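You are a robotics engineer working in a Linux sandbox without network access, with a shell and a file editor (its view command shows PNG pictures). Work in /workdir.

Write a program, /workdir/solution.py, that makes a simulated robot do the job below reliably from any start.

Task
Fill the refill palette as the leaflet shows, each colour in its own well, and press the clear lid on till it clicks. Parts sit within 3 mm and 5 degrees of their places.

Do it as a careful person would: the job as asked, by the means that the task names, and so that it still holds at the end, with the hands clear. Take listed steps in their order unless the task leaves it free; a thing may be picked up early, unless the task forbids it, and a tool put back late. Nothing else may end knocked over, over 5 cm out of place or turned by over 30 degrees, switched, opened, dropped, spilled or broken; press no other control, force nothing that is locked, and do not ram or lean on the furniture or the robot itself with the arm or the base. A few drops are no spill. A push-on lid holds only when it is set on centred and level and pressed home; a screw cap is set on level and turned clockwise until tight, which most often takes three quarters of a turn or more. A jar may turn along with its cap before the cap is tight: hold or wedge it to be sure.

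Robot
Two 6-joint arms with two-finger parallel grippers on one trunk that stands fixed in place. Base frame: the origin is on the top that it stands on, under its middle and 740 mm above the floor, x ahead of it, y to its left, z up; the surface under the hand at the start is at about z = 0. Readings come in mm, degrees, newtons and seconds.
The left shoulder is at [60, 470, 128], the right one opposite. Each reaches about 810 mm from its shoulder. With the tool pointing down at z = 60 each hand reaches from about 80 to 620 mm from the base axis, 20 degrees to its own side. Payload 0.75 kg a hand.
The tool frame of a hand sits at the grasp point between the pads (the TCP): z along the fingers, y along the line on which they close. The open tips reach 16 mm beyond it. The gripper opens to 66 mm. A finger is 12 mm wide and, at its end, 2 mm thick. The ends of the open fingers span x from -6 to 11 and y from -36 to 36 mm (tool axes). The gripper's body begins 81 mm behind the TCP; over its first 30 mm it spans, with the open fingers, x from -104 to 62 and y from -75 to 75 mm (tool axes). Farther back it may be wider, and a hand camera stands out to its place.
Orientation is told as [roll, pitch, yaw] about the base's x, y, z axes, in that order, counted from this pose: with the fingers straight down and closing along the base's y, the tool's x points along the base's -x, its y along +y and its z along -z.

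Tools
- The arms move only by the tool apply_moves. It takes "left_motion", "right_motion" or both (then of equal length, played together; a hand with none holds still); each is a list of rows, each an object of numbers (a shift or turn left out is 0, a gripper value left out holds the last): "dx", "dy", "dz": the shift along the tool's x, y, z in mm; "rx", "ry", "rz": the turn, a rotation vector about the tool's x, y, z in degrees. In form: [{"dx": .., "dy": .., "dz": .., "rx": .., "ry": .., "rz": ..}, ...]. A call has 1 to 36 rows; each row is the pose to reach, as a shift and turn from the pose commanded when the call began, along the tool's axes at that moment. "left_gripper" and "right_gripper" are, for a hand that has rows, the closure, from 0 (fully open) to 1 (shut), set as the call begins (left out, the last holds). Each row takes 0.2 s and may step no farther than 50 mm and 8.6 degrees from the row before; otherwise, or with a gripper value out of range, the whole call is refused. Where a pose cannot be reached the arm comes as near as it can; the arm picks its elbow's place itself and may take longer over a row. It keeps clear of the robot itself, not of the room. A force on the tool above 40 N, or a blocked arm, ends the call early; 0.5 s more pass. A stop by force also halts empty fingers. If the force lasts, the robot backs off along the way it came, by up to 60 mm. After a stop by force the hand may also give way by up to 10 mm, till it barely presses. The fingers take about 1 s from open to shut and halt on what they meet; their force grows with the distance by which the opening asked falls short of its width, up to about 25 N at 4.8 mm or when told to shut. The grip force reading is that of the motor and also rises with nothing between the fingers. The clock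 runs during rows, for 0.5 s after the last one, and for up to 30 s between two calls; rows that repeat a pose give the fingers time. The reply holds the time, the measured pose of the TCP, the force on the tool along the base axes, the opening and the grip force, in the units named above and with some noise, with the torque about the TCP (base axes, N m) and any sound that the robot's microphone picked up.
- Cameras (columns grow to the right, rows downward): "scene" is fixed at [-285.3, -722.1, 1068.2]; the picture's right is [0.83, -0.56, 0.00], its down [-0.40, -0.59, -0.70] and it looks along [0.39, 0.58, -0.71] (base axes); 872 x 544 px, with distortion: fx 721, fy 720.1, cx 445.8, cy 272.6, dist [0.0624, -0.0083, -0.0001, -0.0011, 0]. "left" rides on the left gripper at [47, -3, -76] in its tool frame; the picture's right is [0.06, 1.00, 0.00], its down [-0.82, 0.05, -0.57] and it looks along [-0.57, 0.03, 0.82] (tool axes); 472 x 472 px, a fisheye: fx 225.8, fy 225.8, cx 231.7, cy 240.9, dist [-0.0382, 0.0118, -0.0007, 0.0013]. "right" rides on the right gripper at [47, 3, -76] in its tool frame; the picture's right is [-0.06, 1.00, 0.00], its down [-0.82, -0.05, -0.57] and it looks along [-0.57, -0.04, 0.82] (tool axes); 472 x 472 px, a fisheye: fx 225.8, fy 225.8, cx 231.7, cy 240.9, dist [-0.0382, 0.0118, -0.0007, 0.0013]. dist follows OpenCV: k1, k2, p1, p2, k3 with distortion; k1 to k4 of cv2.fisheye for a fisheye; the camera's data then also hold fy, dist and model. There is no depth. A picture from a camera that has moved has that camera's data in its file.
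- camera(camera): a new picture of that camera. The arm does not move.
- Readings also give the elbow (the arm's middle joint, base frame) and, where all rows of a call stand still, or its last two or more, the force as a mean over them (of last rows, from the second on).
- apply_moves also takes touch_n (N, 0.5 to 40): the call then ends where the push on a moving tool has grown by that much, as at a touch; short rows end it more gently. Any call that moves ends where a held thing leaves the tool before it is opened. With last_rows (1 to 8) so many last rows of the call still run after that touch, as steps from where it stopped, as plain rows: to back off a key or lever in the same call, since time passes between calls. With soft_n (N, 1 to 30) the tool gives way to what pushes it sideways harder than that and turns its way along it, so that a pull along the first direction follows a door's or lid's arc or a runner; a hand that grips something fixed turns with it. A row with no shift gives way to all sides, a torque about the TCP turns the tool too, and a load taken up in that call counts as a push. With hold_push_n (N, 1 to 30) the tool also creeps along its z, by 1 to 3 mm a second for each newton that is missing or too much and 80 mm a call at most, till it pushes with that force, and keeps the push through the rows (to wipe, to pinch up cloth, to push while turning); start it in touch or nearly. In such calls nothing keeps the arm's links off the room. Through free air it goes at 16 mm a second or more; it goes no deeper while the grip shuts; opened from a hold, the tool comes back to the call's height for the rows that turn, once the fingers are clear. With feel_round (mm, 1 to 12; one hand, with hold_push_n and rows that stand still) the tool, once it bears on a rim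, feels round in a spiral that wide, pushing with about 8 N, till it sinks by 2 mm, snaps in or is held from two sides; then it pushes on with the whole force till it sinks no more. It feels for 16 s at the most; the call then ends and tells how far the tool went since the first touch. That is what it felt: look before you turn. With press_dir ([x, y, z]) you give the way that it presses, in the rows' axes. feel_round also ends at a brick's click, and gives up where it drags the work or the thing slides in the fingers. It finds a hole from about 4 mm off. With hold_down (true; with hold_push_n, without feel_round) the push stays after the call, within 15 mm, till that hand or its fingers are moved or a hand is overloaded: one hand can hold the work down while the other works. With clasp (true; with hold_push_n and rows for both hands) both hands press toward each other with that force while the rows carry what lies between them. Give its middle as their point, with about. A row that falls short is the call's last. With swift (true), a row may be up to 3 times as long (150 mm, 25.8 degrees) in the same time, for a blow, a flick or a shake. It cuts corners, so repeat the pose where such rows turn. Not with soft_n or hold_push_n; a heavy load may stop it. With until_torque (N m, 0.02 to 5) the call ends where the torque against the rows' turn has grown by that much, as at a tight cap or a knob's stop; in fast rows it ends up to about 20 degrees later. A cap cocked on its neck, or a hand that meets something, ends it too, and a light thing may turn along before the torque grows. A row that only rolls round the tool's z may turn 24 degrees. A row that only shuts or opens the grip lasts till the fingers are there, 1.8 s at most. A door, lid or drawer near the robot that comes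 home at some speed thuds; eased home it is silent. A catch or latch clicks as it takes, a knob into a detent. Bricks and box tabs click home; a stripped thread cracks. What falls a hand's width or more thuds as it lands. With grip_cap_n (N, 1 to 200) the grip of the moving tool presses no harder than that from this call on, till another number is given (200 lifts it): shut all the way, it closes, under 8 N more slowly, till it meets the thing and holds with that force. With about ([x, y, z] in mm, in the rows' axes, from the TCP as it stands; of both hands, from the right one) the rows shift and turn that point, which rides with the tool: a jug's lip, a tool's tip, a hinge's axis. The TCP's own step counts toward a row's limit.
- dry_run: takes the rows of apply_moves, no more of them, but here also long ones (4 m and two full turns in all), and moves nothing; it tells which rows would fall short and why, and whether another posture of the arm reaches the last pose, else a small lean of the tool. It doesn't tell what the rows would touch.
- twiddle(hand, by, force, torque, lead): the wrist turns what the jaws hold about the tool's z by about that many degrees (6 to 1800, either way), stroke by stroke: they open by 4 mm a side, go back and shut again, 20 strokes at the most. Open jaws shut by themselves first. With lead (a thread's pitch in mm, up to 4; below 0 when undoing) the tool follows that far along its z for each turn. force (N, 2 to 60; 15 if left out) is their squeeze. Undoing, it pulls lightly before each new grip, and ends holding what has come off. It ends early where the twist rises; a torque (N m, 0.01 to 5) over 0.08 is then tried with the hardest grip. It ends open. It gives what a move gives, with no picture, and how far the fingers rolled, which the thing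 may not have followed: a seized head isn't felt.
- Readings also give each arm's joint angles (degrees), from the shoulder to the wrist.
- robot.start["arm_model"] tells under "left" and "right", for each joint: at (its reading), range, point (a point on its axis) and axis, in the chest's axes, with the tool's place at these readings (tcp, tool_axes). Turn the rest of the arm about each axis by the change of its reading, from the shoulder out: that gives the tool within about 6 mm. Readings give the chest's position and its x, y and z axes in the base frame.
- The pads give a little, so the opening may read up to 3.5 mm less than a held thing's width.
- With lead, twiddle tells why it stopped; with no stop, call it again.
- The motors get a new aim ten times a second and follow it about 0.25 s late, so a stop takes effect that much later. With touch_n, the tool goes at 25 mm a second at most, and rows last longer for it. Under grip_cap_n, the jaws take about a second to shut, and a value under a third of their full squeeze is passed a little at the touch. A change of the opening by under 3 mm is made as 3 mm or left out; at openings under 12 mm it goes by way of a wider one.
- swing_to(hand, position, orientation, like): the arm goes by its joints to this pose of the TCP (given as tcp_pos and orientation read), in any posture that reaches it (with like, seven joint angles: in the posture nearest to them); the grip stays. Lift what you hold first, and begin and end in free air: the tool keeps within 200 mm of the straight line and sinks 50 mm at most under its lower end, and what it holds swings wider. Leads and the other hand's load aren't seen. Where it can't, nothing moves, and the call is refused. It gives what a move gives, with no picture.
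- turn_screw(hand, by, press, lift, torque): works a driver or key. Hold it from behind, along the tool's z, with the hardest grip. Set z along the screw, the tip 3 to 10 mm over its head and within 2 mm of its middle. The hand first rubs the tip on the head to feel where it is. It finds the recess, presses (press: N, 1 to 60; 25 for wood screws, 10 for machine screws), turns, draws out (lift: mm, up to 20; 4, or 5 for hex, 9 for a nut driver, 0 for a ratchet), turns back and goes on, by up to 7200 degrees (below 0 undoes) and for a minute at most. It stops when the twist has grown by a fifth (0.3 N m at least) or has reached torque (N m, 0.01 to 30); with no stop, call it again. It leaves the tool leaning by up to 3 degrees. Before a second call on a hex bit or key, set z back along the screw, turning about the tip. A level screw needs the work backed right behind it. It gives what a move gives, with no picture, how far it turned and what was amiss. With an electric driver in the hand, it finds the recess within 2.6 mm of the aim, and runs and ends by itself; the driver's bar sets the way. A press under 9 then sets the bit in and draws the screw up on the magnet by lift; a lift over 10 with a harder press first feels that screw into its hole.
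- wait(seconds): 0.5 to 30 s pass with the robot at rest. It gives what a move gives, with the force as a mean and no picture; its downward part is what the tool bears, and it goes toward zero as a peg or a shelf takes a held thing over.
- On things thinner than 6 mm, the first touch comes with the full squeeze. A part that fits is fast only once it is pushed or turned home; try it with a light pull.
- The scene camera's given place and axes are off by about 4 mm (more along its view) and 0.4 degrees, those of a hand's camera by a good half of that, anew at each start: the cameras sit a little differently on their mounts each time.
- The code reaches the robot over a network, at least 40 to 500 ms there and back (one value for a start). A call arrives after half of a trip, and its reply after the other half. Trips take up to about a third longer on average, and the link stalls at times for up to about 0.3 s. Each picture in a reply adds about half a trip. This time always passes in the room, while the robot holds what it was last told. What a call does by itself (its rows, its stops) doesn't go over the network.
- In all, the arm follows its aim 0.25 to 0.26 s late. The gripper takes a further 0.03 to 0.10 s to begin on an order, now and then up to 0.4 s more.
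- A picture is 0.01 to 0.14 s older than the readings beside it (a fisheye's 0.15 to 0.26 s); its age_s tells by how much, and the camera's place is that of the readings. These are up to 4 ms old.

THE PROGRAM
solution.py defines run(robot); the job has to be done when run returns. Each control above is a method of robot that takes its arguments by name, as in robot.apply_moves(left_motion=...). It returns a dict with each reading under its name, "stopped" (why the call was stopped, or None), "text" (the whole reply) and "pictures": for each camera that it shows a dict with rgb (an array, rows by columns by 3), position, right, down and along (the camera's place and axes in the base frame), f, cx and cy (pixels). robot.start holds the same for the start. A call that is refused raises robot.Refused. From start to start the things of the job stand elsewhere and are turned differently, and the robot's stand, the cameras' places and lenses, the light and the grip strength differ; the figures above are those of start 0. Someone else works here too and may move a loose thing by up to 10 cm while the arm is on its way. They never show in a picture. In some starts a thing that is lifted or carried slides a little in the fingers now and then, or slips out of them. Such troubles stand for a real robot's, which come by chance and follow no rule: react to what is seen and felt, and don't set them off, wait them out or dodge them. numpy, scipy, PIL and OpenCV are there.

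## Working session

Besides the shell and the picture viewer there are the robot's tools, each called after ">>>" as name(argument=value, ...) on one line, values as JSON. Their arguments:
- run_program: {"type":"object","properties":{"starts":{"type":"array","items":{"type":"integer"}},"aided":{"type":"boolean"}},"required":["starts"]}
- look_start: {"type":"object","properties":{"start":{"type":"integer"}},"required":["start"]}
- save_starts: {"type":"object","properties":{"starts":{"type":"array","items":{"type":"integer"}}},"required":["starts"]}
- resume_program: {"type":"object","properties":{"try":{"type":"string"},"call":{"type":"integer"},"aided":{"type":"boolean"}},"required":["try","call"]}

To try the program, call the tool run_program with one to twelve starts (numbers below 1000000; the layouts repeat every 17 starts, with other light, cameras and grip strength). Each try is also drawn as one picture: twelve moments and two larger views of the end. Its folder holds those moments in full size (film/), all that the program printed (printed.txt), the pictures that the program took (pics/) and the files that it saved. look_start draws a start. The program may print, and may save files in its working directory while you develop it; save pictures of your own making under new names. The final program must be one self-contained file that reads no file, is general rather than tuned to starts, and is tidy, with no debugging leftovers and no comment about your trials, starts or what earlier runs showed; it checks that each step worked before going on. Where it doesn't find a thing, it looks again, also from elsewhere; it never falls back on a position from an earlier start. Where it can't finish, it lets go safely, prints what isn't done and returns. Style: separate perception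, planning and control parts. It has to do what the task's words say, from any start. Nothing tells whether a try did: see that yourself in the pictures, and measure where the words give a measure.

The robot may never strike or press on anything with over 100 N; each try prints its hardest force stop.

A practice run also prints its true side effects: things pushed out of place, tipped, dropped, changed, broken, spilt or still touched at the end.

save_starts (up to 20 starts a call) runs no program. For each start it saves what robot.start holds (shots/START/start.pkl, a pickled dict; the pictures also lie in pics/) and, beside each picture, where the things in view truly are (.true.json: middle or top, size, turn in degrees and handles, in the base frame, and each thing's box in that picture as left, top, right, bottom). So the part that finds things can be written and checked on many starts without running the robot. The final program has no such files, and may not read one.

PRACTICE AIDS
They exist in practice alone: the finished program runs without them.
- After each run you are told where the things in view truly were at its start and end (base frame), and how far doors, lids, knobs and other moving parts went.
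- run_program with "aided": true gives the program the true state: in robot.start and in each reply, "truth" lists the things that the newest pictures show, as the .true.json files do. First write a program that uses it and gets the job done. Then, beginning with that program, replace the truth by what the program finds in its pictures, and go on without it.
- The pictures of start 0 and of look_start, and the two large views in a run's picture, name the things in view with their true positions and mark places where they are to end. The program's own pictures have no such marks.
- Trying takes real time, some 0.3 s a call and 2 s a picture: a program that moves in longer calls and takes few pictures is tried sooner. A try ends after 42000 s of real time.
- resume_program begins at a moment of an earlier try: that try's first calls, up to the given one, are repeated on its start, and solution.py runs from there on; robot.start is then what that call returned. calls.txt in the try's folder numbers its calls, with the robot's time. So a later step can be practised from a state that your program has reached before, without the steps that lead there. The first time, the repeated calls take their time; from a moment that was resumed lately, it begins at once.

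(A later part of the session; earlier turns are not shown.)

```bash
cd /workdir && cat src/p4_arm_model.py src/p6_control.py tmp/p5_old.py
```

```text
# ======================================================================================
# Planning: the arm's kinematics
# ======================================================================================

DRIVEN_JOINTS = [0, 1, 3, 4, 5, 6]
SWIVEL, SHOULDER, ELBOW, FOREARM, WRIST, ROLL = range(6)
EASY_POSTURE = np.array([0.0, 20.0, 50.0, 0.0, 110.0, 0.0])


class Chain:
    """One arm as its joint readings describe it."""

    def __init__(self, start, hand):
        model = start["arm_model"][hand]
        chest = pose(start["chest position"], nearest_rotation(start["chest axes"]))
        self.zero = np.array(model["at"])[DRIVEN_JOINTS]
        self.limits = np.array(model["range"])[DRIVEN_JOINTS]
        self.axes = unit(np.array(model["axis"])[DRIVEN_JOINTS]) @ chest[:3, :3].T
        self.points = apply(chest, np.array(model["point"])[DRIVEN_JOINTS])
        self.tool = chest @ pose(model["tcp"], nearest_rotation(model["tool_axes"]))
        self.yaw_rates = np.round(self.jacobian(EASY_POSTURE)[5])

    def _links(self, joints):
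        frames = [np.eye(4)]
        for axis, point, angle in zip(self.axes, self.points, joints - self.zero):
            rotation = turn(axis * angle)
            frames.append(frames[-1] @ pose(point - rotation @ point, rotation))
        return np.array(frames[1:])

    def forward(self, joints):
        return self._links(joints)[-1] @ self.tool

    def pivots(self, joints):
        """The axes of the joints and a point on each."""
        links = self._links(joints)
        return (np.einsum("nij,nj->ni", links[:, :3, :3], self.axes),
                np.einsum("nij,nj->ni", links[:, :3, :3], self.points) + links[:, :3, 3])

    def jacobian(self, joints, point=None):
        """Shift of a point of the tool (the TCP if none is given) and turn, for a degree of each joint."""
        axes, points = self.pivots(joints)
        point = self.forward(joints)[:3, 3] if point is None else point
        return np.vstack([np.radians(np.cross(axes, point - points)).T, axes.T])

    def bearing(self, point):
        return float(np.degrees(np.arctan2(point[1] - self.points[SWIVEL, 1], point[0] - self.points[SWIVEL, 0])))

    def _posture_towards(self, goal):
        joints = EASY_POSTURE.copy()
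        swivel = self.bearing(goal[:3, 3]) - self.bearing(self.forward(joints)[:3, 3])
        joints[SWIVEL] = wrap(swivel) * self.yaw_rates[SWIVEL]
        joints[ROLL] = wrap(yaw_of(goal) - yaw_of(self.forward(joints))) * self.yaw_rates[ROLL]
        return joints

    def inverse(self, goal, near=None):
        joints = self._posture_towards(goal) if near is None else np.array(near, float)
        for _ in range(30):
            step = np.linalg.lstsq(self.jacobian(joints), pose_change(goal, self.forward(joints)), rcond=1e-6)[0]
            joints += step / max(1.0, np.abs(step).max() / 25.0)
            if np.abs(step).max() < 1e-3:
                break
        return joints

    def room(self, goal):
        """Degrees between the posture for this pose and the nearest joint limit; below 0 if out of reach."""
        joints = self.inverse(goal)
        if np.abs(pose_change(goal, self.forward(joints))).max() > 0.1:
            return -90.0
        return float(np.min([joints - self.limits[:, 0], self.limits[:, 1] - joints]))


class Calibration:
    """Where the hand truly is: the offsets of the joint readings, fitted to views of the palette."""
    SPREAD = np.array([0.5, 0.5, 3.0, 2.0, 4.0, 2.0])
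    NOISE = np.array([0.3, 0.3, 0.3, 0.1, 0.1, 0.1])

    def __init__(self, chain):
        self.chain = chain
        self.offsets, self.lift = np.zeros(6), 0.0
        self.sightings = []

    def tool(self, joints):
        return raised(self.chain.forward(joints + self.offsets), self.lift)

    def joints(self, goal, near=None):
        seed = None if near is None else near + self.offsets
        return self.chain.inverse(raised(goal, -self.lift), seed) - self.offsets

    def add(self, joints, fit):
        self.sightings.append((joints, invert(self.tool(joints)) @ fit.pose, np.hypot(fit.doubt, self.NOISE)))
        start = np.r_[self.offsets[1:], self.lift]
        self._set(least_squares(self._misses, start, loss="cauchy", f_scale=2.0, x_scale=self.SPREAD).x)

    def _set(self, values):
        self.offsets, self.lift = np.r_[0.0, values[:5]], values[5]

    def _misses(self, values):
        """The palette lies flat on the table in every view, and in most it lies where it lay in the last."""
        self._set(values)
        misses, last = [values / self.SPREAD], None
        for joints, in_tool, doubt in self.sightings:
            palette = self.tool(joints) @ in_tool
            flat = flat_pose(*palette[:2, 3], 0.0, yaw_of(palette))
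            misses.append((to_vector(invert(flat) @ palette) / doubt)[2:5])
            if last is not None:
                misses.append((to_vector(invert(last) @ flat) / doubt)[[0, 1, 5]])
            last = flat
        return np.concatenate(misses)
# ======================================================================================
# Control
# ======================================================================================

ROW_KEYS = ("dx", "dy", "dz", "rx", "ry", "rz")
MOST_ROWS = 36
FRICTION_BAND = np.array([0.2, 0.8, 0.38, 0.2, 0.24, 0.2])   # how far a joint's aim must lead to move it


class Arm:
    """One arm. Goals are true poses of the tool; the soft joints are led so that they come to rest there."""

    def __init__(self, robot, hand):
        self.robot, self.hand = robot, hand
        self.chain = Chain(robot.start, hand)
        self.calibration = Calibration(self.chain)
        self.trim = {1: np.zeros(6), -1: np.zeros(6)}
        self._read(robot.start)
        self.mount = invert(self.read_pose) @ told_place(robot.start["pictures"][hand])
        self.aim = self.joints + self._rest_lead(self.joints)

    @property
    def tool(self):
        return self.calibration.tool(self.joints)

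    def _read(self, reply):
        def reading(name):
            return np.array(reply[f"{self.hand}_{name}"])

        rotation = Rotation.from_euler("xyz", reading("orientation"), degrees=True).as_matrix() @ TOOL_DOWN
        self.read_pose = pose(reading("tcp_pos"), rotation)
        self.joints = self.chain.inverse(self.read_pose, reading("joint angles")[DRIVEN_JOINTS])
        self.opening, self.force = float(reading("opening")), reading("force")
        self.stopped, self.text = reply["stopped"], reply["text"]

    def _sag(self, joints):
        points = self.chain.pivots(joints)[1]
        outward = unit((points[WRIST] - points[SHOULDER]) * (1, 1, 0))
        elbow, wrist = (points[[ELBOW, WRIST]] - points[SHOULDER]) @ outward
        return np.array([0.0, -0.0011 * (elbow + 1.7 * wrist), -0.0017 * (wrist - elbow), 0.0, 0.0, 0.0])

    def _rest_lead(self, joints):
        """The lead of the aim at which no joint creeps."""
        return self._sag(joints) + (self.trim[1] + self.trim[-1]) / 2

    def _push_lead(self, joints, directions):
        """The lead that moves the joints with a direction and leaves the others at rest."""
        up, down = self._sag(joints) + self.trim[1] + FRICTION_BAND, self._sag(joints) + self.trim[-1] - FRICTION_BAND
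        return np.where(directions > 0, up, np.where(directions < 0, down, (up + down) / 2))

    def _follow(self, aims, opening=None, **options):
        """Play a list of aims for the joints, one in each row; long steps are divided."""
        if opening is not None:
            options[f"{self.hand}_gripper"] = float(np.clip(1 - opening / FULL_OPENING, 0.0, 1.0))
        steps = []
        for before, aim in zip([self.aim] + aims, aims):
            change = pose_change(self.chain.forward(aim), self.chain.forward(before))
            count = int(max(np.linalg.norm(change[:3]) / 45.0, np.linalg.norm(change[3:]) / 8.0)) + 1
            steps += list(np.linspace(before, aim, count + 1)[1:])
        for first in range(0, len(steps), MOST_ROWS):
            origin = invert(self.chain.forward(self.aim))
            part = steps[first:first + MOST_ROWS]
            rows = [dict(zip(ROW_KEYS, to_vector(origin @ self.chain.forward(aim)).tolist())) for aim in part]
            self._read(self.robot.apply_moves(**{f"{self.hand}_motion": rows}, **options))
            self.aim = self.joints.copy() if self.stopped else part[-1]
            if self.stopped:
                break

    def swing(self, goal):
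        joints = self.calibration.joints(goal)
        aim = joints + self._rest_lead(joints)
        command = self.chain.forward(aim)
        orientation = Rotation.from_matrix(command[:3, :3] @ TOOL_DOWN).as_euler("xyz", degrees=True)
        self._read(self.robot.swing_to(hand=self.hand, position=command[:3, 3].tolist(),
                                       orientation=orientation.tolist(), like=np.insert(joints, 2, 0.0).tolist()))
        self.aim = aim

    def _straight(self, first, goal, step):
        """Joint angles along a straight line, with a soft start and end."""
        last = self.calibration.joints(goal)
        start = self.calibration.tool(first)
        spin = (last - first) @ self.chain.yaw_rates
        spin += wrap(yaw_of(goal) - yaw_of(start) - spin)
        lean = turn_vector(turn((0.0, 0.0, -spin)) @ goal[:3, :3] @ start[:3, :3].T)
        shift = goal[:3, 3] - start[:3, 3]
        count = int(np.ceil(np.pi / 2 * max(np.linalg.norm(shift) / step, np.hypot(spin, np.linalg.norm(lean)) / 7.5, 1)))
        path = [first]
        for share in (1 - np.cos(np.pi * np.arange(1, count + 1) / count)) / 2:
            rotation = turn((0.0, 0.0, spin * share)) @ turn(lean * share) @ start[:3, :3]
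            path.append(self.calibration.joints(pose(start[:3, 3] + shift * share, rotation), path[-1]))
        return path[1:]

    def travel(self, *goals, step=35.0, opening=None, **options):
        path = [self.joints]
        for goal in goals:
            path += self._straight(path[-1], goal, step)
        aims = [joints + self._push_lead(joints, np.sign(joints - before)) for before, joints in zip(path, path[1:])]
        self._follow(aims + [aims[-1], path[-1] + self._rest_lead(path[-1])], opening, **options)

    def _nudge(self, target, directions, learn=True):
        """Move only the joints with a direction to the target, and learn how much lead that takes."""
        ends = np.where(directions != 0, target, self.joints)
        self._follow([ends + self._push_lead(ends, directions)] * 2 + [ends + self._rest_lead(ends)])
        if learn:
            short = 0.4 * np.clip(target - self.joints, -FRICTION_BAND, FRICTION_BAND)
            for direction, trim in self.trim.items():
                trim[:] = np.clip(trim + short * (directions == direction), -FRICTION_BAND / 2, FRICTION_BAND / 2)

    def settle(self, goal, point, play, twist, above):
        """Come to rest so that, when the shoulder alone lowers the tool, this point of it meets its goal.

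        play (mm) and twist (degrees) are the errors allowed; above is the height at which to wait.
        """
        target = self.calibration.joints(goal, self.joints)
        slope = self.chain.jacobian(target + self.calibration.offsets, apply(goal, point))
        target[SHOULDER] += above / slope[2, SHOULDER]
        on_arrival = slope - np.outer(slope[:, SHOULDER], slope[2]) / slope[2, SHOULDER]
        allowed = np.array([play, play, above / 2, 1.2, 1.2, twist])
        effect = np.vstack([on_arrival[:2], slope[2], on_arrival[3:]]) / allowed[:, None]
        for tries in range(16):
            miss = target - self.joints
            error = effect @ miss
            if max(np.hypot(*error[:2]), np.abs(error[2:]).max()) < 1 + tries / 16:
                return True
            blame = np.linalg.norm(effect, axis=0) * np.abs(miss)
            self._nudge(target, np.sign(miss) * (blame >= min(0.45, blame.max())), learn=tries > 0)
        return False

    def sink(self, point, height, within):
        """Lower a point of the tool by the shoulder alone. Gives how far above the height it came to rest."""
        directions, extra = np.eye(6)[SHOULDER], 0.0
        for _ in range(6):
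            left = apply(self.tool, point)[2] - height
            if left < within or extra > 2.0:
                break
            rate = self.chain.jacobian(self.joints, apply(self.read_pose, point))[2, SHOULDER]
            self._nudge(self.joints - directions * (min(left, 9.0) + extra) / rate, -directions * np.sign(rate), False)
            extra = extra + 1.1 if apply(self.tool, point)[2] - height > left - 0.4 else 0.0
        return apply(self.tool, point)[2] - height

    def grip(self, opening, rows=5, **options):
        self._follow([self.aim] * rows, opening, **options)

    def picture(self):
        return self.robot.camera(camera=self.hand)["pictures"][self.hand]

    def view_of(self, picture):
        return View(picture, self.tool @ self.mount, self.mount, self.opening)

    def look(self):
        return self.view_of(self.picture())
# ======================================================================================
# Planning: what lies where, and how the hand gets at it
# ======================================================================================

GRIP_DEPTH = 6.0           # how far the fingertips reach down a part's sides
APPROACH_GAP = 6.0         # between each open finger and the part
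RELEASE_GAP = 3.0
CAMERA_OFFSET = 47.0       # from the fingers to the hand's camera, along the tool's x
LOOK_HEIGHT = 45.0
CARRY_HEIGHT = 33.0        # of a carried part's underside
HAND_BODY = np.array([[x, y, z] for x in (-104.0, 62.0) for y in (-75.0, 75.0) for z in (-81.0, -111.0)])
LEAFLET_GAP = 12.0


@dataclass
class Part:
    kind: Kind
    well: Well = None
    pose: np.ndarray = None
    seated: bool = False


class Scene:
    """Where the things were last seen."""

    def __init__(self):
        self.parts = [Part(kind) for kind in KINDS]
        self.palette = self.lid = self.leaflet = None

    def empty_wells(self):
        taken = [part.well for part in self.parts if part.seated]
        return [well for well in WELLS if well not in taken]

    def seat(self, well):
        return self.palette @ pose((well.x, well.y, PALETTE_HEIGHT - WELL_DEPTH))

    def on_palette(self, placed, margin=0.0):
        return footprint_distance(self.palette, PALETTE_HALF, placed[None, :3, 3])[0] < margin

    def obstacles(self, but):
        """Footprints of the things that the fingers must not come down on."""
        found = [(self.seat(part.well) if part.seated else part.pose, part.kind.shape.half, not part.kind.shape.period)
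                 for part in self.parts if part is not but and part.pose is not None]
        return found + ([(self.lid, LID_HALF, False)] if self.lid is not None else [])

    def leaflet_gap(self, tool):
        """How far the hand's body stays in front of the leaflet."""
        return float(apply(invert(self.leaflet), apply(tool, HAND_BODY))[:, 2].min())

    def backed_off(self, tool):
        """The pose, drawn back from the leaflet till the hand can turn any way."""
        gap = min(self.leaflet_gap(tool @ flat_pose(0.0, 0.0, 0.0, yaw)) for yaw in range(0, 360, 15))
        away = self.leaflet[:3, 2] * (1, 1, 0)
        return pose(away / (away @ away) * max(0.0, LEAFLET_GAP - gap)) @ tool


def footprint_distance(placed, half, points, is_round=False):
    local = apply(invert(placed), points)[:, :2]
    if is_round:
        return np.linalg.norm(local, axis=1) - half[0]
    outside = np.abs(local) - half
    return np.linalg.norm(np.maximum(outside, 0.0), axis=1) + np.minimum(outside.max(axis=1), 0.0)


def finger_gap(tool, opening, obstacles):
    feet = apply(tool, [[x, side * (opening / 2 + y), FINGERTIP[2]]
                        for x in (-6.0, 2.5, 11.0) for y in (0.0, 5.0) for side in (-1, 1)])
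    return min((footprint_distance(placed, half, feet, is_round).min() for placed, half, is_round in obstacles),
               default=np.inf)


def grasp_pose(placed, height, yaw):
    """The tool, straight down, with its fingertips at this height over the thing's middle."""
    tool = down_pose(0.0, 0.0, 0.0, yaw)
    return pose(apply(placed, (0.0, 0.0, height)) - tool[:3, :3] @ FINGERTIP, tool[:3, :3])


def look_pose(grasp):
    """From here the camera looks straight down on what the fingers will grasp."""
    return raised(grasp @ pose((-CAMERA_OFFSET, 0.0, 0.0)), LOOK_HEIGHT)


def turns_alike(period):
    return np.arange(0.0, 360.0, period or 15.0)


def merit(arm, scene, tools, opening, obstacles):
    """How well the arm can take up these poses, the first with its fingers down; below 0 if it can't."""
    room = min(arm.chain.room(tool) for tool in tools)
    gap = finger_gap(tools[0], opening, obstacles)
    if room < 7.0 or gap < 0.5 or min(scene.leaflet_gap(tool) for tool in tools) < LEAFLET_GAP:
        return -1.0
    roll = abs(arm.chain.inverse(tools[0])[ROLL])
    return 10.0 + min(room, 25.0) / 10.0 + min(gap, 5.0) - roll / 180.0


def plan_grasp(arm, scene, part):
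    """The best pose of the tool for taking the part, or None."""
    shape, obstacles = part.kind.shape, scene.obstacles(part)
    options = []
    for yaw in yaw_of(part.pose) + turns_alike(shape.period):
        tool = grasp_pose(part.pose, shape.height - GRIP_DEPTH, yaw)
        options.append((merit(arm, scene, [tool, look_pose(tool)], 2 * (shape.half[1] + APPROACH_GAP), obstacles), tool))
    score, tool = max(options, key=lambda option: option[0])
    return tool if score > 0 else None


def plan_placing(arm, scene, part, held):
    """The part's pose in its well, turned so that the hand has room and its camera overlooks the palette."""
    shape, obstacles = part.kind.shape, scene.obstacles(part)
    options = []
    for yaw in turns_alike(shape.period):
        seat = scene.seat(part.well) @ flat_pose(0.0, 0.0, 0.0, yaw)
        tool = seat @ invert(held)
        score = merit(arm, scene, [tool, raised(tool, CARRY_HEIGHT)], 2 * (shape.half[1] + RELEASE_GAP), obstacles)
        overlook = tool[:3, 0] @ unit(scene.palette[:3, 3] - seat[:3, 3])
        options.append((score + 2.0 * overlook if score > 0 else score, yaw))
    score, yaw = max(options)
    return pose((part.well.x, part.well.y, PALETTE_HEIGHT - WELL_DEPTH), turn((0.0, 0.0, yaw))) if score > 0 else None


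def route(scene, start, goal, below):
    """Poses that lead from one tool pose to another over everything; below is how far the hand's load reaches down."""
    clear = CARRY_HEIGHT
    if scene.lid is not None:
        line = np.linspace(start[:3, 3], goal[:3, 3], 30)
        if footprint_distance(scene.lid, LID_HALF, line).min() < 55.0:
            clear = LID_HEIGHT + 22.0
    ends = [raised(tool, max(0.0, clear + below - tool[2, 3])) for tool in (start, goal)]
    stops = [start, ends[0], scene.backed_off(ends[0]), scene.backed_off(ends[1]), ends[1]]
    kept = [goal]
    for tool in stops[:0:-1]:
        if min(np.linalg.norm(pose_change(tool, other)) for other in (kept[0], start)) > 4.0:
            kept.insert(0, tool)
    return kept
```

```bash
cd /workdir && cat dev/build.sh dev/wrap.py dev/lib.py dev/j3.py dev/j5.py dev/x1.py; ls; ls runs 2>/dev/null
```

```text
#!/bin/bash
# build.sh [extra files...]: practice build; build.sh final: the plain program
cd /workdir
if [ "$1" = final ]; then python3 - <<'P'
import glob
open('solution.py','w').write('\n\n\n'.join(open(f).read().strip('\n') for f in sorted(glob.glob('src/p*.py')))+'\n')
P
else for f in src/p*.py "$@" dev/wrap.py; do cat $f; echo; echo; done > solution.py; fi
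python3 -c "import ast;ast.parse(open('solution.py').read())"; wc -l solution.py

# ---- practice logging (not part of the final program)
import pickle as _pickle, traceback as _tb, time as _time
_LOG=[];_NOTES=[]
import dataclasses as _dc
def _plain(x):
    if _dc.is_dataclass(x): return {f.name:_plain(getattr(x,f.name)) for f in _dc.fields(x)}
    if isinstance(x,(list,tuple)): return [_plain(y) for y in x]
    if isinstance(x,dict): return {k:_plain(y) for k,y in x.items()}
    if isinstance(x,np.ndarray): return x.copy()
    return x if isinstance(x,(int,float,str,bool,type(None),np.generic)) else type(x).__name__
def note(kind,**kw): _NOTES.append((len(_LOG)-1,kind,_plain(kw)))
class _Spy:
    def __init__(s,r):
        s._r=r;s.start=r.start;s.Refused=r.Refused;s._rec('start',{},r.start)
    def _rec(s,name,kw,rep):
        rep=dict(rep)
        if rep.get('pictures'):
            for p in rep['pictures'].values(): p['call']=len(_LOG)
            rep['pictures']={k:{a:(cv2.imencode('.png',b)[1] if a=='rgb' else b) for a,b in p.items()} for k,p in rep['pictures'].items()}
        _LOG.append((name,kw,rep))
    def __getattr__(s,name):
        def call(**kw):
            rep=getattr(s._r,name)(**kw);s._rec(name,kw,rep);return rep
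        return call
_run=run
def run(robot):
    t=_time.time()
    try: _run(_Spy(robot))
    except Exception: print(_tb.format_exc()[-1500:])
    finally:
        _pickle.dump((_LOG,_NOTES),open('log.pkl','wb'))
        print('calls',len(_LOG),'pics',sum(l[0]=='camera' for l in _LOG),'real',int(_time.time()-t),'cpu',int(_time.process_time()))
def truth(rep,name):
    for t in rep['truth']:
        if name in t['name']: return t
"""Loads the program's parts (without the job) for offline work."""
import glob,pickle,json,sys,os
import numpy as np, cv2
np.set_printoptions(precision=2,suppress=True,linewidth=200)
ROOT='/workdir/'
for f in sorted(glob.glob(ROOT+'src/p*.py')): exec(compile(open(f).read(),f,'exec'))
from sheet import sheet
def tool_read(rep,h): return pose(rep[h+'_tcp_pos'],Rotation.from_euler('xyz',rep[h+'_orientation'],degrees=True).as_matrix()@TOOL_DOWN)
def show(view,g=0.7,k=200): return (np.clip(view.image*np.array([1.18,1,.76])*k/255*0.8,0,1)**g*255).astype(np.uint8)[...,::-1].copy()
def dots(im,px,col=(0,255,0),z=1,o=(0,0),r=1):
    for a in px:
        if np.all(np.abs(a)<5000): cv2.circle(im,tuple(int(x) for x in ((a-o+.5)*z-.5)*16),int(16*r),col,-1,cv2.LINE_AA,4)
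def shots(s): return pickle.load(open(f'{ROOT}shots/{s}/start.pkl','rb'))
def truths(s):
    T={}
    for c in ('scene','left','right'):
        for t in json.load(open(f'{ROOT}shots/{s}/pics/000_{c}.true.json'))['things']: T[t['name']]=t
    return T
def load(run):
    L,N=pickle.load(open(f'{ROOT}runs/{run}/log.pkl','rb'))
    return L,N
def picture(L,i,h=None):
    P=L[i][2]['pictures'];p=dict(P[h] if h else next(iter(P.values())));p['rgb']=cv2.imdecode(p['rgb'],1);return p
def tru(rep,name):
    for t in rep['truth']:
        if name in t['name']: return t
def overlay(v,T,edges,z=1,con=None):
    im=show(v)
    if z!=1: im=cv2.resize(im,None,fx=z,fy=z,interpolation=cv2.INTER_CUBIC)
    f,a,iv,g=find_edges(v,T,edges,2,con or border_contrast,.012);px=v.project(apply(T,edges.points));ok=g&(np.abs(((px-f)*a).sum(1))<.7)
    dots(im,px[ok],(0,255,0),z);dots(im,px[iv&~ok],(0,0,255),z);return im
WORK=((20.,420.),(-340.,460.))
ORDER=['cream','gold','brown','teal','purple','black','pink','orange','brush','gloss']
def run(robot):
    A={h:Arm(robot,h) for h in ('left','right')}
    park={'left':down_pose(330,480,220,0),'right':down_pose(330,-470,230,0)}
    for h in ('right','left'): A[h].swing(raised(A[h].tool,10));A[h].travel(park[h],step=45)
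    rep=robot.camera(camera='scene');p=rep['pictures']['scene'];v=View(p,told_place(p));S=Scene()
    S.palette=search_palette(v,WORK,WELLS,(15,15,3,.5,.5,10)).pose
    t=truth(rep,'leaflet') or dict(centre=[512,60,0],yaw=-90);S.leaflet=flat_pose(*t['centre'][:2],0,t['yaw'])@pose((0,-96,0),turn((60,0,0)))
    t=truth(rep,'clear');S.lid=flat_pose(*t['centre'][:2],8,t['yaw'])
    for part in S.parts:
        m=[g for s,g in part_matches(v,part.kind,WORK,2.,8) if not S.on_palette(g,5)]
        part.pose=m[0] if m else None
        for w,n in zip(WELLS,ORDER):
            if n in part.kind.name: part.well=w
    def go(a,g,below=20,**kw): a.travel(*route(S,a.tool,g,below),**kw)
    for h in ('left','right'):
        a=A[h];b=a.chain.bearing(S.palette[:3,3])
        for k,(dy,z,back) in enumerate(((0,110,0),(80,75,30),(-80,90,50),(-20,60,80))):
            g=down_pose(*S.palette[:2,3],z,b+dy);g=pose(-back*turn((0,0,b))[:,0])@g@pose((-35,0,0))
            while a.chain.room(g)<8: g=pose(-10*turn((0,0,b))[:,0])@g
            go(a,g,step=45);pic=a.picture()
            if k==0: a.mount=find_mount(pic,a.mount,a.opening)
            f=search_palette(a.view_of(pic),about(S.palette[:3,3],200),S.empty_wells(),(30,30,15,5,5,10))
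            if f is None: print('no palette');continue
            it=invert(a.tool)@f.pose;a.calibration.add(a.joints,f);S.palette=a.tool@it
            note('cal',hand=h,sup=f.support,off=a.calibration.offsets.copy(),lift=a.calibration.lift,pal=S.palette)
        S.palette=flat_pose(*S.palette[:2,3],0,yaw_of(S.palette))
        for part in S.parts:
            if part.well is None or (h=='right')!=(part.kind.shape.period==180): continue
            k=part.kind;sh=k.shape;w=2*sh.half[1];top=(0,0,sh.height);N=dict(part=k.name,hand=h)
            def rec(tag,v,f,**kw): note(tag,fit=f,place=v.place,mount=a.mount,opening=a.opening,tool=a.tool,**N,**kw)
            g=plan_grasp(a,S,part);go(a,look_pose(g),opening=w+2*APPROACH_GAP)
            v=a.look();f=search_part(v,k,about(part.pose[:3,3],130),2.,(10,10,2,.3,.3,10),lambda g:not S.on_palette(g,5));rec('look',v,f)
            if f is None: print(k.name,'not seen');continue
            part.pose=f.pose;s1=(v.eye,f.pose);g=plan_grasp(a,S,part);go(a,raised(g,16),below=0)
            v=a.look();f=track_part(v,k,part.pose,(4,4,2,.3,.3,5),(8,5,3,2,2));rec('hover',v,f)
            if f is None: print(k.name,'not seen 2');continue
            P,gap=crossing([s1,(v.eye,f.pose)],sh);note('cross',P=P,gap=gap,**N)
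            P[2,3]=np.clip(P[2,3],-2,6)
            yaw=yaw_of(g) if not sh.period else yaw_of(g)+wrap(yaw_of(P)-yaw_of(g),sh.period)
            g=grasp_pose(P,sh.height-GRIP_DEPTH,yaw);a.travel(raised(g,4));ok=a.settle(g,FINGERTIP,1.2,2,4);left=a.sink(FINGERTIP,apply(g,FINGERTIP)[2],.8)
            v=a.look();rec('down',v,track_part(v,k,P,(4,4,2,.3,.3,5)))
            a.grip(0,6);held=invert(a.tool)@P;o=a.opening;held[1,3]=0
            v=a.look();rec('shut',v,track_part(v,k,a.tool@held,(2,2,2,2,2,3)),held=held)
            a.travel(raised(a.tool,28));v=a.look();f=track_part(v,k,a.tool@held,(2,2,2,2,2,3));rec('lifted',v,f,held=held)
            seat=plan_placing(a,S,part,held);go(a,raised(S.palette@seat@invert(held),25),below=held[2,3],step=30)
            for z in (25,13):
                if z==13: a.travel(raised(S.palette@seat@invert(held),13))
                v=a.look();f=track_part(v,k,a.tool@held,(2,1,.7,1,1,2));rec('carry%d'%z,v,f,held=held)
                if f: held=invert(a.tool)@f.pose
                fp=follow_palette(v,S.palette,S.empty_wells(),(5,5,1,.2,.2,3));rec('pal%d'%z,v,fp,wells=S.empty_wells())
                if fp: S.palette=fp.pose
            g=raised(S.palette@seat@invert(held),5);ok2=a.settle(g,held[:3,3],.6,.6 if sh.period else 5,6)
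            rim=apply(S.palette,(part.well.x,part.well.y,14))[2];l1=a.sink(held[:3,3],rim-4,1.5);F=a.force;l2=a.sink(held[:3,3],rim-7,.5) if l1<2 else 99
            e=to_vector(invert(S.palette@seat)@a.tool@held)
            v=a.look();rec('in',v,track_part(v,k,a.tool@held,(2,2,2,2,2,3)),held=held)
            a.grip(w+2*RELEASE_GAP,3);a.travel(raised(a.tool,20),look_pose(a.tool));part.seated=True
            v=a.look();fp=follow_palette(v,S.palette,S.empty_wells(),(5,5,1,.2,.2,3));rec('palafter',v,fp,wells=S.empty_wells())
            if fp: S.palette=fp.pose
            f=track_part(v,k,S.palette@seat,(2,2,2,2,2,3));rec('after',v,f)
            print(k.name[:6],'z %.1f gap %.1f left %.1f open %.1f'%(P[2,3],gap,left,o),ok,ok2,'l %.1f %.1f'%(l1,l2),e.round(1),f and to_vector(invert(S.palette@seat)@f.pose).round(1))
        go(a,park[h],step=45,opening=66)
    robot.camera(camera='scene')
WORK=((20.,420.),(-340.,460.))
def run(robot):
    A={h:Arm(robot,h) for h in ('left','right')}
    park={'left':down_pose(330,480,220,0),'right':down_pose(330,-470,230,0)}
    for h in ('right','left'): A[h].swing(raised(A[h].tool,10));A[h].travel(park[h],step=45)
    rep=robot.camera(camera='scene');p=rep['pictures']['scene'];v=View(p,told_place(p));S=Scene()
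    S.palette=search_palette(v,WORK,WELLS,(15,15,3,.5,.5,10)).pose
    t=truth(rep,'leaflet') or dict(centre=[512,60,0],yaw=-90);S.leaflet=flat_pose(*t['centre'][:2],0,t['yaw'])@pose((0,-96,0),turn((60,0,0)))
    t=truth(rep,'clear');S.lid=flat_pose(*t['centre'][:2],8,t['yaw'])
    t=truth(rep,'refill pal');PT=flat_pose(*t['centre'][:2],0,t['yaw'])
    def go(a,g,below=20,**kw): a.travel(*route(S,a.tool,g,below),**kw)
    h='right';a=A[h];b=a.chain.bearing(S.palette[:3,3])
    def rec(tag,**kw):
        v=a.look();note(tag,place=v.place,mount=a.mount,opening=a.opening,tool=a.tool,lid=S.lid,pal=S.palette,leaflet=S.leaflet,**kw);return v
    for k,(dy,z,back) in enumerate(((0,110,0),(80,75,30),(-80,90,50),(-20,60,80))):
        g=down_pose(*S.palette[:2,3],z,b+dy);g=pose(-back*turn((0,0,b))[:,0])@g@pose((-35,0,0))
        while a.chain.room(g)<8: g=pose(-10*turn((0,0,b))[:,0])@g
        go(a,g,step=45);pic=a.picture()
        if k==0: a.mount=find_mount(pic,a.mount,a.opening)
        f=search_palette(a.view_of(pic),about(S.palette[:3,3],200),S.empty_wells(),(30,30,15,5,5,10))
        if f is None: print('no palette');continue
        it=invert(a.tool)@f.pose;a.calibration.add(a.joints,f);S.palette=a.tool@it
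    S.palette=flat_pose(*S.palette[:2,3],0,yaw_of(S.palette))
    D=S.palette@invert(PT);S.lid=D@S.lid;S.leaflet=D@S.leaflet
    print('shift',to_vector(D).round(1))
    a.travel(down_pose(280,-60,140,0))
    GOLD=np.array([1.0,0.0,-0.8])
    def gold(v,G,sp): return fit_edges(v,lambda e:box_edges((0,0,2.5),(89,62),GOLD,3.,4.),G,sp,(5,3,2,2),line_contrast,.008)
    yaw=yaw_of(S.lid)+(90 if abs(wrap(yaw_of(PT),180))>50 and yaw_of(PT)<0 else 0)
    g=grasp_pose(S.lid,39-12,yaw)
    a.travel(look_pose(g));v=rec('lid_look');f=gold(v,S.lid,(4,4,2,.3,.3,2));S.lid=flat_pose(*f.pose[:2,3],8,yaw_of(f.pose))
    g=grasp_pose(S.lid,39-12,yaw+wrap(yaw_of(S.lid)-yaw,90))
    a.travel(raised(g,22));rec('lid_hover')
    a.grip(36,3);a.travel(raised(g,4));a.settle(g,FINGERTIP,1.2,1,4);a.sink(FINGERTIP,apply(g,FINGERTIP)[2],.8);rec('lid_down')
    a.grip(0,6);held=invert(a.tool)@S.lid;held[1,3]=0;v=rec('lid_shut',held=held)
    f=gold(v,a.tool@held,(2,2,1,.3,.3,1));held=invert(a.tool)@f.pose;print('held',to_vector(held@pose(rotation=TOOL_DOWN)).round(1),f.support)
    a.travel(raised(a.tool,45));rec('lid_lifted',held=held)
    best=max((a.chain.room(S.palette@flat_pose(0,0,8,y)@invert(held)),y) for y in (0,180));seat=flat_pose(0,0,8,best[1])
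    for z in (45,25):
        a.travel(raised(S.palette@seat@invert(held),z),step=20);v=rec('lid_carry',held=held)
        fp=track_palette(v,S.palette,WELLS,(3,3,1,.2,.2,2));print('pal',to_vector(invert(S.palette)@fp.pose).round(1),fp.support);S.palette=fp.pose
    g=raised(S.palette@seat@invert(held),6);a.travel(raised(g,5));print(a.settle(g,held[:3,3],.5,.25,5));rec('lid_wait',held=held)
    def st(tag): print(tag,to_vector(invert(S.palette@seat)@a.tool@held).round(1),a.force,a.stopped,[l for l in a.text.split('\n') if 'sound' in l.lower() or 'click' in l.lower()])
    st('wait');a.sink(held[:3,3],S.palette[2,3]+8+2,1.);st('sink');a.sink(held[:3,3],S.palette[2,3]+7,.5);st('sink2');rec('lid_on',held=held)
    K=np.array([43,265,227,10,37,10.4])*1.5
    q=a.joints.copy()
    for F in (5,10,15,20,25,30,0):
        J=a.chain.jacobian(q);lead=np.degrees(J[2]*57.3e-3*-F/K)
        aim=q+a._push_lead(q,np.sign(lead)*(np.abs(lead)>.05))+lead
        a._follow([aim]*3);st('F%d'%F);note('press',aim=aim,q=a.joints,F=a.force)
        if a.stopped: break
    print(a.text)
    rec('lid_pressed',held=held)
    a.travel(raised(a.tool,3));st('pull');rec('lid_pulled',held=held)
    a.travel(raised(a.tool,-3));a.grip(40,4);a.travel(raised(a.tool,25));rec('lid_after');a.travel(look_pose(raised(a.tool,-25)));rec('lid_after')
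    P=S.palette[:3,3];R=turn((0,0,b))@turn((0,-25,0))@TOOL_DOWN
    a.travel(raised(a.tool,30),pose(P-turn((0,0,b))[:,0]*130+(0,0,110),R),pose(P-turn((0,0,b))[:,0]*130+(0,0,40),R));rec('lid_side')
    robot.camera(camera='scene')
# leaflet search and reading on all scene pictures
import sys;sys.path.insert(0,'/workdir/dev')
from lib import *
import time
AREA=((330.,560.),(-150.,260.))
V=[]
for s in range(17):
    p=shots(s)['pictures']['scene'];V.append((f'shot{s}',s,View(p,told_place(p))))
for r in ('013_start1','013_start5','013_start8','013_start12','012_start7'):
    L,N=load(r);s=int(r.split('start')[1])
    i=[j for j,l in enumerate(L) if l[0]=='camera'][0];p=picture(L,i);V.append((r,s,View(p,told_place(p))))
    for i,k,d in N:
        if k=='leaflet': V.append((r+'hand',s,View(picture(L,i),d['place'],d['mount'],d['opening'])))
P=[]
for n,s,v in V:
    t0=time.time();f=search_leaflet(v,AREA);t=truths(s).get('palette leaflet')
    if f is None: print(n,'none');continue
    r=read_leaflet(v,f.pose)
    c=apply(f.pose,(0,0,0));yaw=np.degrees(np.arctan2(f.pose[1,0],f.pose[0,0]))
    print(n,c,round(yaw,1),t and (t['centre'][0]-96,t['centre'][1],t['yaw']),round(f.support,2),f.count,r and [k.name[:3] for k in r],round(time.time()-t0,1))
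    if 'start' in n:
        frame=box_edges((0,0,0),np.multiply(PALETTE_HALF,DIAGRAM_SCALE),PRINT_END,4,4)
        g=fit_edges(v,lambda e:frame,f.pose@pose(DIAGRAM_CENTRE),(6,6,6,1,1,2),(9,6,4,2));print('    diag',to_vector(invert(f.pose)@g.pose),round(g.support,2))
        m=box_edges((0,0,0),np.multiply(PALETTE_HALF,DIAGRAM_SCALE)+6,None,4,0);pa,sn=v.colours(apply(g.pose,np.vstack([x.points for x in m])));li=np.median(pa[sn].mean(1))
        P.append([np.median(v.colours(apply(g.pose,grid(*about((w.x,w.y),.5*w.shape.face[1]),0,1.)*DIAGRAM_SCALE))[0].reshape(-1,3),0)/li for w in WELLS])
P=np.array(P);ks=[REFILLS[i] for i in (0,1,2,3,4,5,8,9,10,11)];R=np.array([k.colours[0] for k in ks]);M=np.median(P,0)
for k,m,sd in zip(ks,M,P.std(0)): print(k.name,k.colours[0],m,sd)
A=np.c_[R.reshape(-1),np.tile(np.eye(3),(10,1))];x=np.linalg.lstsq(A,M.reshape(-1),rcond=None)[0];print(x,np.linalg.norm((A@x).reshape(10,3)-M,axis=1))
dev
pics
runs
shots
solution.py
src
start0
tmp
002_start1
003_start1
004_start1
005_start1
005_start4
006_start1
007_start1
007_start8
008_start1
009_start0
009_start2
009_start3
010_start5
011_start1
011_start5
012_start1
012_start12
012_start5
012_start7
013_start1
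013_start12
013_start5
013_start8
014_start1
014_start12
014_start5
014_start8
```

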